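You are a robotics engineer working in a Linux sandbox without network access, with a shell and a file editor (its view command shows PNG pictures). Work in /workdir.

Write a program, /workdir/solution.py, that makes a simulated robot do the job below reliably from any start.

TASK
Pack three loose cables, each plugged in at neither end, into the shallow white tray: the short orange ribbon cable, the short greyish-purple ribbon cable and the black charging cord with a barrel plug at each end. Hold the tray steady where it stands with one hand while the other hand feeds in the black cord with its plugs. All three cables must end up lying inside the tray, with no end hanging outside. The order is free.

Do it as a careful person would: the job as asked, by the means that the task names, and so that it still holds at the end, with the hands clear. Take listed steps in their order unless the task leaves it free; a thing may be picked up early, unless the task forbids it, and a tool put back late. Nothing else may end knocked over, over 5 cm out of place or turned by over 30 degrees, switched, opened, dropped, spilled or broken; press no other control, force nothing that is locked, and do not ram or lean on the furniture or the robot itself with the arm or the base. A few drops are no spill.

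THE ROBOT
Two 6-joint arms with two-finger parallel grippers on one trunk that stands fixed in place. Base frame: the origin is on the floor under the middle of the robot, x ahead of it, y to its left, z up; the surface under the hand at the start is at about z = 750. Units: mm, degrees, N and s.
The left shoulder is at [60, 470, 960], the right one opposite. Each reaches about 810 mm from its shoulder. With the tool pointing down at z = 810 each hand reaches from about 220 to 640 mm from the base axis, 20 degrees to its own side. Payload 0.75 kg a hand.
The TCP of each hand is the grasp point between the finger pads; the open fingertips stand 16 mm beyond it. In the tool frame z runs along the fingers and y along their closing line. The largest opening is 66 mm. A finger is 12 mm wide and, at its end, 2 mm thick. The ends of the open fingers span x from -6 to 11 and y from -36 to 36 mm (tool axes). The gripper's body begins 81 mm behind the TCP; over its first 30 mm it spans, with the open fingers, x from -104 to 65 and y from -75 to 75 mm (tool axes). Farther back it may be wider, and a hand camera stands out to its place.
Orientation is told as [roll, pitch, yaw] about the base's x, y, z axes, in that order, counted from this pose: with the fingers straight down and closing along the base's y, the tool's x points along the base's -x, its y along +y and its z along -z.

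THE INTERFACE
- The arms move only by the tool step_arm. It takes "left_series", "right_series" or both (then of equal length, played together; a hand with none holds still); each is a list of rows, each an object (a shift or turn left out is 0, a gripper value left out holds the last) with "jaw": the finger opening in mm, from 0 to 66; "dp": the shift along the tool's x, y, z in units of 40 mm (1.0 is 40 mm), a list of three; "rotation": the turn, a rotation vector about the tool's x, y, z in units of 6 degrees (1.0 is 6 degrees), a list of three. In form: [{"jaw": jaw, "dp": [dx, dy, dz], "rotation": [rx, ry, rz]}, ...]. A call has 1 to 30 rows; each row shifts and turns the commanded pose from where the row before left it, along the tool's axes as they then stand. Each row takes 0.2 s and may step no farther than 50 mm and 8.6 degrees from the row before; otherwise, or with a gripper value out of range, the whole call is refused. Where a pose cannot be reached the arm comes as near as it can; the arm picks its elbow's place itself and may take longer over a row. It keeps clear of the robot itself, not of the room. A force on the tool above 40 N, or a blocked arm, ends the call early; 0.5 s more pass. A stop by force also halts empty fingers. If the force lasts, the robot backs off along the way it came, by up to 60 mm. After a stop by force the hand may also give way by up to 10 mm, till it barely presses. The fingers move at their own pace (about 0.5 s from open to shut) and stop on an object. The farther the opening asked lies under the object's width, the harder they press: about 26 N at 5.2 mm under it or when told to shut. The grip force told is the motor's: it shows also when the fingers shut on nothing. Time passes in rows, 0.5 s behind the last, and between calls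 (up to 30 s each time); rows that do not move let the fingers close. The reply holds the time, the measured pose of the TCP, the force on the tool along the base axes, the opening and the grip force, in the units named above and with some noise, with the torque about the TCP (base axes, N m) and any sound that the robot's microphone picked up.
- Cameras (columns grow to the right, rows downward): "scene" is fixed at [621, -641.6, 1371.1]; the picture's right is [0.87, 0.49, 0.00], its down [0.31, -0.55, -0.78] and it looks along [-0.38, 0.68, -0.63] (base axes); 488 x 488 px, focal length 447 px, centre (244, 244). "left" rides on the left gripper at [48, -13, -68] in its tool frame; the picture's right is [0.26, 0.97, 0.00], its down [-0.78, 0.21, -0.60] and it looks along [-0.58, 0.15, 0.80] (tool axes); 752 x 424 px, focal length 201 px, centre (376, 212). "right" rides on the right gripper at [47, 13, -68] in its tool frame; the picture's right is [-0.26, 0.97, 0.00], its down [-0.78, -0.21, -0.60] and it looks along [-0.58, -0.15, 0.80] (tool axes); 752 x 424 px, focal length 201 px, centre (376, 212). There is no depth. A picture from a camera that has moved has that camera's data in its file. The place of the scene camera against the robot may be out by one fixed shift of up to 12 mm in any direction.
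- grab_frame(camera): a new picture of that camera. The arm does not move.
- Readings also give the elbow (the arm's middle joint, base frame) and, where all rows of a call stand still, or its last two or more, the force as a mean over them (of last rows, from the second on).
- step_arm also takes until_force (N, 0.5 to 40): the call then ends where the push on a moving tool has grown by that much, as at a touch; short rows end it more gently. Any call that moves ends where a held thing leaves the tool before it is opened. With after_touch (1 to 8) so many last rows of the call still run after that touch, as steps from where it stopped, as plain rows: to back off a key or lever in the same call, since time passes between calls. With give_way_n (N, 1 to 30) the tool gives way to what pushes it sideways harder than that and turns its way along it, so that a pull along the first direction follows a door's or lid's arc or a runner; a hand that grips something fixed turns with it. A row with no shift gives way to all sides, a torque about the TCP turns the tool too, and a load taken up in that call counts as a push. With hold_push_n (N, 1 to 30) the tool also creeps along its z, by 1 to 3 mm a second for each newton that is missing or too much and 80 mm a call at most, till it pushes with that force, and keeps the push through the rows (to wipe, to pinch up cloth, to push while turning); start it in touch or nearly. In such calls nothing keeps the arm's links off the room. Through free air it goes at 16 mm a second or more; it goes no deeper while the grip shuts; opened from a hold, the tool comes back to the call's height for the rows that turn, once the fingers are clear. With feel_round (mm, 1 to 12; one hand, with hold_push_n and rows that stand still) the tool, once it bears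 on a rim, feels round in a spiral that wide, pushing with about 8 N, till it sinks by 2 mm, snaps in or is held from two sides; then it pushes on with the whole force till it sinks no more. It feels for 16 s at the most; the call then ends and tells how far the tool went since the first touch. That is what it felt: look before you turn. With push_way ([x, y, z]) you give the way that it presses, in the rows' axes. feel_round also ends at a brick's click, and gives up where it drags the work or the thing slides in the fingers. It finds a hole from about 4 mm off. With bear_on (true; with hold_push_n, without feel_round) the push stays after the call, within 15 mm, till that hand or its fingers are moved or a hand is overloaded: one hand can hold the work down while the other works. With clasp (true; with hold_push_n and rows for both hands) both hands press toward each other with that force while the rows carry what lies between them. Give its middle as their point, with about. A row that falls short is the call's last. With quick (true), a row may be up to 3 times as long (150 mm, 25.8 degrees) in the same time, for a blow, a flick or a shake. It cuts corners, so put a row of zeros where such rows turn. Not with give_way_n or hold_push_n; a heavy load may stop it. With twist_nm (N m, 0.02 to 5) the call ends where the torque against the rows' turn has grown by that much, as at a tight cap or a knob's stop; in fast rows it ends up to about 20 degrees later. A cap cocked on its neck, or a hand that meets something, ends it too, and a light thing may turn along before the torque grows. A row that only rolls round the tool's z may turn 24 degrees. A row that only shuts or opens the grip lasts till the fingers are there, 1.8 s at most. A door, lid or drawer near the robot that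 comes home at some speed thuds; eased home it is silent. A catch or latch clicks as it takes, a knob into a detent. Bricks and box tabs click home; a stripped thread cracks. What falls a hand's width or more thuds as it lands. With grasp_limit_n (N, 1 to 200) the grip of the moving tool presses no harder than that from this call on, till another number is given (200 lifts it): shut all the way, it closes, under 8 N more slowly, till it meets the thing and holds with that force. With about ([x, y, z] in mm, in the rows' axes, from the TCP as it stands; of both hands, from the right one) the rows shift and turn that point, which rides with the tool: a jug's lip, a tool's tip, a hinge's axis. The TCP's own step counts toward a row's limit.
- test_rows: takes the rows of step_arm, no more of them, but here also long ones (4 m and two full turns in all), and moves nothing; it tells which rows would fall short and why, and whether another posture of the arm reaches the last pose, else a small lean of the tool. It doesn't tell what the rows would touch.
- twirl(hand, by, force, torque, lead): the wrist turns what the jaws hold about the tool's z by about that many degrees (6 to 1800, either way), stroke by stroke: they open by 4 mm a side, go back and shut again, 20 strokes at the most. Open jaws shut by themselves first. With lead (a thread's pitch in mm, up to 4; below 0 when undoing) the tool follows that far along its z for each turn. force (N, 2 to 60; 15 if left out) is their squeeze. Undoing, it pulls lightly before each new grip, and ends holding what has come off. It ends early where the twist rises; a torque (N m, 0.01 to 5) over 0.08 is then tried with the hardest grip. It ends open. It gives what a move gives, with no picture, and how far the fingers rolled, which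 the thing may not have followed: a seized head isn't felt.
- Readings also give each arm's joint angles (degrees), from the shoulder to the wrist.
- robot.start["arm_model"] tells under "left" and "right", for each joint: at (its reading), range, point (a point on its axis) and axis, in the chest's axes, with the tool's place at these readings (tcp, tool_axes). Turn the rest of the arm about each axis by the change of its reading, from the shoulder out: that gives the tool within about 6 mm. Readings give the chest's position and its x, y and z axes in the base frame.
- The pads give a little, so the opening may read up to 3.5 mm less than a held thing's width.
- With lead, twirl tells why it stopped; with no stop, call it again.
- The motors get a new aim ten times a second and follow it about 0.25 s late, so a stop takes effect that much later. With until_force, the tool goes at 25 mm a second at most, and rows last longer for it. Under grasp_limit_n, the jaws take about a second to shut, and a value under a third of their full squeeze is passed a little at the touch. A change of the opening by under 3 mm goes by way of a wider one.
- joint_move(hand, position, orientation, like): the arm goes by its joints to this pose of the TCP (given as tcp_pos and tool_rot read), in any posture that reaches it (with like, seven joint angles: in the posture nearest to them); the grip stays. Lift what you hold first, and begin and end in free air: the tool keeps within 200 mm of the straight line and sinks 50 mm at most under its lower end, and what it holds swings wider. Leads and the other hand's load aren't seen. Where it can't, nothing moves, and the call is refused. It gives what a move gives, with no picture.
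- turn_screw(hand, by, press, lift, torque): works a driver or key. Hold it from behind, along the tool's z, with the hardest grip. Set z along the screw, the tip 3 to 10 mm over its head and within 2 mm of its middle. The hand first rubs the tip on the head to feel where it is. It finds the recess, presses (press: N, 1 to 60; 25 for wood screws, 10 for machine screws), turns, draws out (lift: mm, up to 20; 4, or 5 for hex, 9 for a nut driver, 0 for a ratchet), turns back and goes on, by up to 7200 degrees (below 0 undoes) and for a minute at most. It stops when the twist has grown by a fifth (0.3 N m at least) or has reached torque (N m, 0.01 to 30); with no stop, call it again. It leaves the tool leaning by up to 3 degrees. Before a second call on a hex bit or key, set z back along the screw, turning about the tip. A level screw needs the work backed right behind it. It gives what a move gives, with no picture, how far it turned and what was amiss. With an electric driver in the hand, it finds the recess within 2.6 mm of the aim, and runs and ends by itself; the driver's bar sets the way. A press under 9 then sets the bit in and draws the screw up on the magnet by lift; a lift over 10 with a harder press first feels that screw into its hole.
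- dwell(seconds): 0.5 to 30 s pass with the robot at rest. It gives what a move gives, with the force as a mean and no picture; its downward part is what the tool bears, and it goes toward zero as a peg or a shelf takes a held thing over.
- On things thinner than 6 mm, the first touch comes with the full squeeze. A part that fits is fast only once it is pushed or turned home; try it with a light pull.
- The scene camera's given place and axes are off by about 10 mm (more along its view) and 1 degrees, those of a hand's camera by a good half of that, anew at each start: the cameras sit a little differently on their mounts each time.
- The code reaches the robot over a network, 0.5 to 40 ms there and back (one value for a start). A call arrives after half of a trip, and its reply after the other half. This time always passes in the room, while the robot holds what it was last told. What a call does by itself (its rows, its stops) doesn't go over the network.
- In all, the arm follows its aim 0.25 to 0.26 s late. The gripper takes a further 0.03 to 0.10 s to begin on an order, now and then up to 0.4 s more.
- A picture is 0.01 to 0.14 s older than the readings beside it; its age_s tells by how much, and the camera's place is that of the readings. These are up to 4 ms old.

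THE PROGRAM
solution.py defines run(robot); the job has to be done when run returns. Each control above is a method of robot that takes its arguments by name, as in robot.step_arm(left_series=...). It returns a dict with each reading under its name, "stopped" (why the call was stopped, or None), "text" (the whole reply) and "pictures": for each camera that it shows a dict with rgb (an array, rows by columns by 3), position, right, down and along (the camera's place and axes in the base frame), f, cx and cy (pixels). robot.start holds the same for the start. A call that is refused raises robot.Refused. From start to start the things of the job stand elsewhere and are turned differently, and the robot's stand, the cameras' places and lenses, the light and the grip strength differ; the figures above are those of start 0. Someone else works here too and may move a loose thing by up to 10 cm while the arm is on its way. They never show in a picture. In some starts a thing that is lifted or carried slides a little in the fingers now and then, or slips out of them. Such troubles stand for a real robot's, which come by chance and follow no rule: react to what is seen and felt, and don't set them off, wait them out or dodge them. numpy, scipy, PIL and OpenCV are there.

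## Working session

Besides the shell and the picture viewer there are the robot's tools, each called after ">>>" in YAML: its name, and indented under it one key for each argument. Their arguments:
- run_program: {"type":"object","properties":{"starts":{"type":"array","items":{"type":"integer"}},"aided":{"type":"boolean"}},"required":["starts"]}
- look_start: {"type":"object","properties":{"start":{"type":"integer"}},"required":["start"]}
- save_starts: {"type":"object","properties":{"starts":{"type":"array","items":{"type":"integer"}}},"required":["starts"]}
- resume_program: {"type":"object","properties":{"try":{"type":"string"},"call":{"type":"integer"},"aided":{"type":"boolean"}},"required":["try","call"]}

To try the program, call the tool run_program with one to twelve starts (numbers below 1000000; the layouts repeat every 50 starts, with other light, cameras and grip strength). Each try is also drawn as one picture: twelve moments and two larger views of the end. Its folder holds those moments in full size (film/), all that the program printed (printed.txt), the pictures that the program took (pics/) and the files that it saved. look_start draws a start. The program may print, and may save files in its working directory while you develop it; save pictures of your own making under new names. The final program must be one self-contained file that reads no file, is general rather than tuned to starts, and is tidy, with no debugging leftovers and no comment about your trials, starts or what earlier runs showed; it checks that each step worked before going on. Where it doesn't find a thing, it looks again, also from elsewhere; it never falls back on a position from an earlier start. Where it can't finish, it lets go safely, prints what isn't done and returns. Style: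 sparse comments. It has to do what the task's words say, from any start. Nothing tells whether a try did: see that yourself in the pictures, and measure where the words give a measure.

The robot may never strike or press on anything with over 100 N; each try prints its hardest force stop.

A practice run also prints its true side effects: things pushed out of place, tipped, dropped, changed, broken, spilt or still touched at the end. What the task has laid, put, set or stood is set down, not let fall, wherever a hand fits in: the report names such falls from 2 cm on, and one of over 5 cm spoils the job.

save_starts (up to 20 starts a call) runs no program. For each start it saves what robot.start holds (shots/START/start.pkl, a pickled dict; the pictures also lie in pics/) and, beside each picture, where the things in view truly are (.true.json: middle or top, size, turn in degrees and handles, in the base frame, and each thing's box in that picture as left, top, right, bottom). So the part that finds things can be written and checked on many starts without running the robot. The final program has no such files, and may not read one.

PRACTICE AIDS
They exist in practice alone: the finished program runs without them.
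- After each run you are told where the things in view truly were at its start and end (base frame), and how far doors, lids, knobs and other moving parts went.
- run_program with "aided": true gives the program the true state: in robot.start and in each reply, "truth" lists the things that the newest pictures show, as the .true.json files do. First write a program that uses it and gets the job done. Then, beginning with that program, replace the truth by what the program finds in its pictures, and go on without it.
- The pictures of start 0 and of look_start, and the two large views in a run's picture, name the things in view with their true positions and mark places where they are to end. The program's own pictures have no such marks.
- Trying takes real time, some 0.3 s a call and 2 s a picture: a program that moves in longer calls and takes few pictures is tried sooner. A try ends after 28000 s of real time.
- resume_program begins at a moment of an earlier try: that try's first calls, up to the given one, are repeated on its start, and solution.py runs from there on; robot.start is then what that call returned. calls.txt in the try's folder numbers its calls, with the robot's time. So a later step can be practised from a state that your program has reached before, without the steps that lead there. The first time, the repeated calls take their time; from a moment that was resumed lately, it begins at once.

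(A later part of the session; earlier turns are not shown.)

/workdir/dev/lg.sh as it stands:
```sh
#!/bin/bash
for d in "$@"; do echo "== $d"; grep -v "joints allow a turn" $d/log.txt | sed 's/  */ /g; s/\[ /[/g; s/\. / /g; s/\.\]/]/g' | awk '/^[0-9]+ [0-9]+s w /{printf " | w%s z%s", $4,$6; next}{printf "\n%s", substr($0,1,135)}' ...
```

>>> run_program:
  starts: [50,51,52,54,55,56]
  aided: true

```text
start 50: the program ran to its end; ended at 846 s after 347 calls; force stops 0; side effects: none; picture: runs/028_start50/film.png
truly, at the start (base frame, mm): rainbow jumper ribbon middle [347.0, -19.0, 753.0]; cube tray middle [331.0, 127.0, 760.0], turned -70.0 degrees; purple jumper ribbon middle [369.0, 387.0, 754.0]; barrel plug middle [439.0, -182.0, 753.0], turned 162.0 degrees; barrel plug middle [397.0, -354.0, 753.0], turned -45.0 degrees; rainbow ribbon connector middle [360.0, -29.0, 753.0], turned -91.0 degrees; white ribbon connector middle [496.0, 233.0, 753.0], turned -85.0 degrees; white jumper ribbon middle [498.0, 308.0, 771.0]; rainbow ribbon plug middle [360.0, 23.0, 751.0], turned -129.0 degrees; purple ribbon connector middle [353.0, 357.0, 754.0], turned -90.0 degrees; spare power lead middle [437.0, -263.0, 753.0]; navy ribbon plug middle [503.0, 361.0, 768.0], turned -89.0 degrees; violet ribbon plug middle [510.0, 356.0, 768.0], turned -89.0 degrees; white ribbon plug middle [521.0, 359.0, 768.0], turned -89.0 degrees; short capacitor middle [542.0, 353.0, 768.0], turned -89.0 degrees; purple ribbon plug middle [353.0, 413.0, 754.0], turned 180.0 degrees
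truly, at the end (base frame, mm): rainbow jumper ribbon middle [335.0, 140.0, 757.0]; cube tray middle [331.0, 128.0, 760.0], turned -71.0 degrees; purple jumper ribbon middle [340.0, 91.0, 759.0]; barrel plug middle [291.0, 115.0, 757.0], turned -104.0 degrees; barrel plug middle [347.0, 119.0, 758.0], turned -25.0 degrees; navy ribbon plug middle [503.0, 361.0, 768.0], turned -89.0 degrees; white jumper ribbon middle [498.0, 308.0, 771.0]; white ribbon plug middle [521.0, 359.0, 768.0], turned -89.0 degrees; short capacitor middle [542.0, 353.0, 768.0], turned -89.0 degrees; grey jumper wire middle [564.0, 378.0, 792.0]; medium capacitor middle [552.0, 360.0, 769.0], turned -89.0 degrees; wired breadboard middle [541.0, 338.0, 756.0], turned -89.0 degrees; controller board middle [546.0, 392.0, 760.0], turned 91.0 degrees; navy jumper ribbon middle [580.0, 359.0, 792.0]; white ribbon connector middle [496.0, 233.0, 753.0], turned -85.0 degrees; rainbow ribbon plug middle [299.0, 158.0, 755.0], turned -103.0 degrees
truly, parts that move: number pad send key slides from 0 (shut) to 1 (open) mm: -0 at the start, -0 to -0 on the way, -0 at the end; number pad three key slides from 0 (shut) to 1 (open) mm: -0 at the start, -0 to -0 on the way, -0 at the end; laptop space key slides from 0 (shut) to 1 (open) mm: -0 at the start, -0 to -0 on the way, -0 at the end; number pad delete key slides from 0 (shut) to 1 (open) mm: -0 at the start, -0 to -0 on the way, -0 at the end; number pad two key slides from 0 (shut) to 1 (open) mm: -0 at the start, -0 to -0 on the way, -0 at the end; laptop alt key slides from 0 (shut) to 1 (open) mm: -0 at the start, -0 to -0 on the way, -0 at the end; laptop altgr key slides from 0 (shut) to 1 (open) mm: -0 at the start, -0 to -0 on the way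, -0 at the end
Setback: stopped in row 4 (left hand): the held thing left the tool; the commanded pose is now the measured one
All three cables lie in the tray.

start 51: the program ran to its end; ended at 965 s after 404 calls; force stops 0; side effects: none; picture: runs/028_start51/film.png
truly, at the start (base frame, mm): rainbow jumper ribbon middle [346.0, 34.0, 756.0]; cube tray middle [276.0, 219.0, 760.0], turned -75.0 degrees; purple jumper ribbon middle [369.0, 437.0, 754.0]; barrel plug middle [382.0, -16.0, 753.0], turned -148.0 degrees; barrel plug middle [268.0, -123.0, 755.0], turned -37.0 degrees; spare power lead middle [311.0, -4.0, 756.0]; rainbow ribbon connector middle [360.0, 21.0, 751.0], turned -91.0 degrees; rainbow ribbon plug middle [360.0, 73.0, 751.0], turned 175.0 degrees; mini screwdriver middle [560.0, 81.0, 756.0], turned -106.0 degrees; white jumper ribbon middle [498.0, 359.0, 771.0]; white ribbon connector middle [496.0, 284.0, 753.0], turned -85.0 degrees; near silicone mat middle [568.0, 63.0, 752.0], turned -88.0 degrees; purple ribbon connector middle [353.0, 407.0, 754.0], turned -90.0 degrees; small blue cube middle [600.0, 61.0, 772.0], turned -113.0 degrees; navy ribbon plug middle [503.0, 411.0, 768.0], turned -89.0 degrees; violet ribbon plug middle [510.0, 406.0, 768.0], turned -89.0 degrees
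truly, at the end (base frame, mm): rainbow jumper ribbon middle [263.0, 202.0, 760.0]; cube tray middle [278.0, 218.0, 760.0], turned -74.0 degrees; purple jumper ribbon middle [321.0, 179.0, 758.0]; barrel plug middle [289.0, 182.0, 760.0], turned -91.0 degrees; barrel plug middle [282.0, 208.0, 757.0], turned -152.0 degrees; rainbow ribbon plug middle [277.0, 261.0, 756.0], turned 153.0 degrees; white jumper ribbon middle [498.0, 359.0, 771.0]; navy ribbon plug middle [503.0, 411.0, 768.0], turned -89.0 degrees; spare power lead middle [285.0, 221.0, 763.0]; purple ribbon plug middle [313.0, 207.0, 758.0], turned 157.0 degrees; white ribbon plug middle [521.0, 409.0, 768.0], turned -89.0 degrees; white ribbon connector middle [496.0, 284.0, 753.0], turned -85.0 degrees; short capacitor middle [542.0, 403.0, 768.0], turned -89.0 degrees; wired breadboard middle [541.0, 388.0, 756.0], turned -89.0 degrees; grey jumper wire middle [564.0, 428.0, 792.0]; medium capacitor middle [552.0, 411.0, 769.0], turned -89.0 degrees
truly, parts that move: laptop space key slides from 0 (shut) to 1 (open) mm: -0 at the start, -0 to -0 on the way, -0 at the end; laptop altgr key slides from 0 (shut) to 1 (open) mm: -0 at the start, -0 to -0 on the way, -0 at the end; laptop left key slides from 0 (shut) to 1 (open) mm: -0 at the start, -0 to -0 on the way, -0 at the end; laptop alt key slides from 0 (shut) to 1 (open) mm: -0 at the start, -0 to -0 on the way, -0 at the end; laptop n key slides from 0 (shut) to 1 (open) mm: -0 at the start, -0 to -0 on the way, -0 at the end; laptop ctrl key slides from 0 (shut) to 1 (open) mm: -0 at the start, -0 to -0 on the way, -0 at the end; laptop shift key slides from 0 (shut) to 1 (open) mm: -0 at the start, -0 to -0 on the way, -0 at the end;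 laptop c key slides from 0 (shut) to 1 (open) mm: -0 at the start, -0 to -0 on the way, -0 at the end
Setback: stopped in row 28 (right hand): the held thing left the tool; the commanded pose is now the measured one
Setback: stopped in row 4 (left hand): the held thing left the tool; the commanded pose is now the measured one
All three cables lie in the tray.

start 52: the program ran to its end; ended at 1178 s after 488 calls; force stops 0; side effects: none; picture: runs/028_start52/film.png
truly, at the start (base frame, mm): rainbow jumper ribbon middle [446.0, -16.0, 756.0]; cube tray middle [363.0, 144.0, 760.0], turned 163.0 degrees; purple jumper ribbon middle [469.0, 387.0, 754.0]; barrel plug middle [581.0, -157.0, 753.0], turned -70.0 degrees; barrel plug middle [437.0, -337.0, 753.0], turned -61.0 degrees; spare power lead middle [451.0, -179.0, 753.0]; rainbow ribbon plug middle [460.0, 23.0, 751.0], turned 179.0 degrees; purple ribbon connector middle [453.0, 357.0, 754.0], turned -90.0 degrees
truly, at the end (base frame, mm): rainbow jumper ribbon middle [330.0, 127.0, 759.0]; cube tray middle [361.0, 146.0, 760.0], turned 162.0 degrees; purple jumper ribbon middle [402.0, 129.0, 757.0]; barrel plug middle [386.0, 175.0, 758.0], turned 126.0 degrees; barrel plug middle [365.0, 155.0, 758.0], turned 147.0 degrees; rainbow ribbon plug middle [345.0, 168.0, 755.0], turned 172.0 degrees; spare power lead middle [374.0, 163.0, 761.0]; purple ribbon plug middle [384.0, 152.0, 758.0], turned -176.0 degrees; navy ribbon plug middle [603.0, 361.0, 768.0], turned -89.0 degrees; white jumper ribbon middle [598.0, 308.0, 771.0]; rainbow ribbon connector middle [343.0, 111.0, 755.0], turned -97.0 degrees; purple ribbon connector middle [378.0, 106.0, 760.0],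 turned -105.0 degrees; white ribbon connector middle [596.0, 233.0, 753.0], turned -85.0 degrees; wired breadboard middle [641.0, 338.0, 756.0], turned -89.0 degrees; grey jumper wire middle [664.0, 378.0, 792.0]; controller board middle [646.0, 392.0, 760.0], turned 91.0 degrees
truly, parts that move: number pad send key slides from 0 (shut) to 1 (open) mm: -0 at the start, -0 to -0 on the way, -0 at the end; number pad zero key slides from 0 (shut) to 1 (open) mm: -0 at the start, -0 to -0 on the way, -0 at the end; laptop right key slides from 0 (shut) to 1 (open) mm: -0 at the start, -0 to -0 on the way, -0 at the end; number pad delete key slides from 0 (shut) to 1 (open) mm: -0 at the start, -0 to -0 on the way, -0 at the end; laptop down key slides from 0 (shut) to 1 (open) mm: -0 at the start, -0 to -0 on the way, -0 at the end; laptop space key slides from 0 (shut) to 1 (open) mm: -0 at the start, -0 to -0 on the way, -0 at the end; laptop ctrl key slides from 0 (shut) to 1 (open) mm: -0 at the start, -0 to -0 on the way, -0 at the end; laptop up key slides from 0 (shut) to 1 (open) mm: -0 at the start, -0 to -0 on the way, -0 at the end
Setback: stopped in row 4 (left hand): the held thing left the tool; the commanded pose is now the measured one
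Setback: stopped in row 2 (left hand): the held thing left the tool; the commanded pose is now the measured one
All three cables lie in the tray.

start 54: the program ran to its end; ended at 1021 s after 422 calls; force stops 0; side effects: none; picture: runs/028_start54/film.png
truly, at the start (base frame, mm): rainbow jumper ribbon middle [402.0, -38.0, 756.0]; cube tray middle [413.0, 47.0, 760.0], turned 178.0 degrees; purple jumper ribbon middle [419.0, 337.0, 754.0]; barrel plug middle [493.0, -236.0, 753.0], turned -96.0 degrees; barrel plug middle [258.0, -260.0, 753.0], turned -104.0 degrees; spare power lead middle [372.0, -156.0, 753.0]; rainbow ribbon connector middle [410.0, -79.0, 751.0], turned -90.0 degrees; purple ribbon connector middle [403.0, 307.0, 754.0], turned -90.0 degrees; rainbow ribbon plug middle [410.0, -27.0, 752.0], turned -121.0 degrees; white ribbon connector middle [546.0, 183.0, 753.0], turned -85.0 degrees; white jumper ribbon middle [548.0, 258.0, 771.0]; purple ribbon plug middle [403.0, 363.0, 754.0], turned 180.0 degrees; wired breadboard middle [591.0, 288.0, 756.0], turned -89.0 degrees; mini screwdriver middle [610.0, -19.0, 756.0], turned -106.0 degrees; grey jumper wire middle [614.0, 328.0, 792.0]; navy jumper ribbon middle [630.0, 309.0, 792.0]
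truly, at the end (base frame, mm): rainbow jumper ribbon middle [451.0, 46.0, 757.0]; cube tray middle [417.0, 49.0, 760.0], turned 177.0 degrees; purple jumper ribbon middle [406.0, 50.0, 760.0]; barrel plug middle [439.0, 62.0, 760.0], turned 17.0 degrees; barrel plug middle [431.0, 34.0, 760.0], turned -124.0 degrees; navy ribbon plug middle [553.0, 311.0, 768.0], turned -89.0 degrees; white jumper ribbon middle [548.0, 258.0, 771.0]; white ribbon plug middle [571.0, 309.0, 768.0], turned -89.0 degrees; short capacitor middle [592.0, 302.0, 768.0], turned -89.0 degrees; grey jumper wire middle [614.0, 328.0, 792.0]; controller board middle [596.0, 342.0, 760.0], turned 91.0 degrees; laptop down key middle [582.0, 501.0, 768.0], slid to -0.0 (shut 0.0, open 1.0); laptop right key middle [590.0, 484.0, 768.0], slid to -0.0 (shut 0.0, open 1.0); medium capacitor middle [602.0, 310.0, 769.0], turned -89.0 degrees; number pad zero key middle [601.0, 463.0, 768.0], slid to -0.0 (shut 0.0, open 1.0); wired breadboard middle [591.0, 288.0, 756.0], turned -89.0 degrees
truly, parts that move: laptop down key slides from 0 (shut) to 1 (open) mm: -0 at the start, -0 to -0 on the way, -0 at the end; laptop left key slides from 0 (shut) to 1 (open) mm: -0 at the start, -0 to -0 on the way, -0 at the end; laptop right key slides from 0 (shut) to 1 (open) mm: -0 at the start, -0 to -0 on the way, -0 at the end; laptop space key slides from 0 (shut) to 1 (open) mm: -0 at the start, -0 to -0 on the way, -0 at the end; laptop ctrl key slides from 0 (shut) to 1 (open) mm: -0 at the start, -0 to -0 on the way, -0 at the end; laptop altgr key slides from 0 (shut) to 1 (open) mm: -0 at the start, -0 to -0 on the way, -0 at the end; laptop alt key slides from 0 (shut) to 1 (open) mm: -0 at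 the start, -0 to -0 on the way, -0 at the end; laptop fn key slides from 0 (shut) to 1 (open) mm: -0 at the start, -0 to -0 on the way, -0 at the end
Setback: stopped in row 12 (left hand): the held thing left the tool; the commanded pose is now the measured one
All three cables lie in the tray.

start 55: the program ran to its end; ended at 940 s after 382 calls; force stops 0; side effects: none; picture: runs/028_start55/film.png
truly, at the start (base frame, mm): rainbow jumper ribbon middle [362.0, -15.0, 763.0]; cube tray middle [334.0, 153.0, 760.0], turned -40.0 degrees; purple jumper ribbon middle [369.0, 387.0, 754.0]; barrel plug middle [448.0, 5.0, 753.0], turned -5.0 degrees; barrel plug middle [292.0, -145.0, 753.0], turned 94.0 degrees; rainbow ribbon connector middle [360.0, -29.0, 751.0], turned -91.0 degrees; spare power lead middle [371.0, -123.0, 753.0]; rainbow ribbon plug middle [360.0, 23.0, 751.0], turned 148.0 degrees; mini screwdriver middle [560.0, 31.0, 756.0], turned -106.0 degrees; near silicone mat middle [568.0, 13.0, 752.0], turned -88.0 degrees; purple ribbon connector middle [353.0, 357.0, 754.0], turned -90.0 degrees; small blue cube middle [600.0, 11.0, 772.0], turned -113.0 degrees; white jumper ribbon middle [498.0, 308.0, 771.0]; purple ribbon plug middle [353.0, 413.0, 754.0], turned 180.0 degrees; white ribbon connector middle [496.0, 233.0, 753.0], turned -85.0 degrees; grey jumper wire middle [564.0, 378.0, 792.0]
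truly, at the end (base frame, mm): rainbow jumper ribbon middle [301.0, 167.0, 762.0]; cube tray middle [347.0, 161.0, 760.0], turned -41.0 degrees; purple jumper ribbon middle [361.0, 138.0, 758.0]; barrel plug middle [347.0, 126.0, 761.0], turned -157.0 degrees; barrel plug middle [370.0, 177.0, 757.0], turned 22.0 degrees; navy ribbon plug middle [503.0, 361.0, 768.0], turned -89.0 degrees; white jumper ribbon middle [498.0, 308.0, 771.0]; violet ribbon plug middle [510.0, 356.0, 768.0], turned -89.0 degrees; rainbow ribbon plug middle [316.0, 202.0, 770.0], turned 5.0 degrees; white ribbon plug middle [521.0, 359.0, 768.0], turned -89.0 degrees; short capacitor middle [542.0, 353.0, 768.0], turned -89.0 degrees; grey jumper wire middle [564.0, 378.0, 792.0]; medium capacitor middle [552.0, 360.0, 769.0], turned -89.0 degrees; spare power lead middle [371.0, 168.0, 763.0]; wired breadboard middle [541.0, 338.0, 756.0], turned -89.0 degrees; controller board middle [546.0, 392.0, 760.0], turned 91.0 degrees
truly, parts that move: laptop alt key slides from 0 (shut) to 1 (open) mm: -0 at the start, -0 to -0 on the way, -0 at the end; laptop space key slides from 0 (shut) to 1 (open) mm: -0 at the start, -0 to -0 on the way, -0 at the end; laptop fn key slides from 0 (shut) to 1 (open) mm: -0 at the start, -0 to -0 on the way, -0 at the end; laptop v key slides from 0 (shut) to 1 (open) mm: -0 at the start, -0 to -0 on the way, -0 at the end; laptop c key slides from 0 (shut) to 1 (open) mm: -0 at the start, -0 to -0 on the way, -0 at the end; laptop b key slides from 0 (shut) to 1 (open) mm: -0 at the start, -0 to -0 on the way, -0 at the end; laptop x key slides from 0 (shut) to 1 (open) mm: -0 at the start, -0 to -0 on the way, -0 at the end; laptop ctrl key slides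 from 0 (shut) to 1 (open) mm: -0 at the start, -0 to -0 on the way, -0 at the end
Setback: the left hand finds no place to look from
All three cables lie in the tray.

start 56: the program ran to its end; ended at 781 s after 312 calls; force stops 0; side effects: none; picture: runs/028_start56/film.png
truly, at the start (base frame, mm): rainbow jumper ribbon middle [346.0, -66.0, 756.0]; cube tray middle [257.0, 141.0, 760.0], turned 95.0 degrees; purple jumper ribbon middle [369.0, 337.0, 754.0]; barrel plug middle [447.0, -89.0, 753.0], turned 66.0 degrees; barrel plug middle [258.0, -219.0, 753.0], turned -49.0 degrees; purple ribbon connector middle [353.0, 307.0, 754.0], turned -90.0 degrees; rainbow ribbon plug middle [360.0, -27.0, 751.0], turned 179.0 degrees; white ribbon connector middle [496.0, 184.0, 753.0], turned -85.0 degrees; white jumper ribbon middle [498.0, 259.0, 771.0]; spare power lead middle [314.0, -146.0, 753.0]; rainbow ribbon connector middle [360.0, -79.0, 751.0], turned -90.0 degrees; purple ribbon plug middle [353.0, 363.0, 754.0], turned 180.0 degrees; white ribbon plug middle [521.0, 309.0, 768.0], turned -89.0 degrees; short capacitor middle [542.0, 303.0, 768.0], turned -89.0 degrees; wired breadboard middle [541.0, 288.0, 756.0], turned -89.0 degrees; medium capacitor middle [552.0, 311.0, 769.0], turned -89.0 degrees
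truly, at the end (base frame, mm): rainbow jumper ribbon middle [236.0, 161.0, 760.0]; cube tray middle [257.0, 139.0, 760.0], turned 97.0 degrees; purple jumper ribbon middle [262.0, 112.0, 757.0]; barrel plug middle [279.0, 132.0, 761.0], turned -109.0 degrees; barrel plug middle [245.0, 97.0, 757.0], turned -158.0 degrees; navy ribbon plug middle [503.0, 311.0, 768.0], turned -89.0 degrees; white ribbon plug middle [521.0, 309.0, 768.0], turned -89.0 degrees; white jumper ribbon middle [498.0, 259.0, 771.0]; grey jumper wire middle [564.0, 328.0, 792.0]; short capacitor middle [542.0, 303.0, 768.0], turned -89.0 degrees; rainbow ribbon plug middle [242.0, 202.0, 755.0], turned -131.0 degrees; controller board middle [546.0, 342.0, 760.0], turned 91.0 degrees; medium capacitor middle [552.0, 311.0, 769.0], turned -89.0 degrees; number pad zero key middle [551.0, 463.0, 768.0], slid to -0.0 (shut 0.0, open 1.0); spare power lead middle [280.0, 166.0, 762.0]; number pad delete key middle [559.0, 446.0, 768.0], slid to -0.0 (shut 0.0, open 1.0)
truly, parts that move: laptop right key slides from 0 (shut) to 1 (open) mm: -0 at the start, -0 to -0 on the way, -0 at the end; number pad zero key slides from 0 (shut) to 1 (open) mm: -0 at the start, -0 to -0 on the way, -0 at the end; laptop k key slides from 0 (shut) to 1 (open) mm: -0 at the start, -0 to -0 on the way, -0 at the end; laptop u key slides from 0 (shut) to 1 (open) mm: -0 at the start, -0 to -0 on the way, -0 at the end; laptop slash key slides from 0 (shut) to 1 (open) mm: -0 at the start, -0 to -0 on the way, -0 at the end; laptop down key slides from 0 (shut) to 1 (open) mm: -0 at the start, -0 to -0 on the way, -0 at the end; laptop l key slides from 0 (shut) to 1 (open) mm: -0 at the start, -0 to -0 on the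 way, -0 at the end; laptop eight key slides from 0 (shut) to 1 (open) mm: -0 at the start, -0 to -0 on the way, -0 at the end
All three cables lie in the tray.
```

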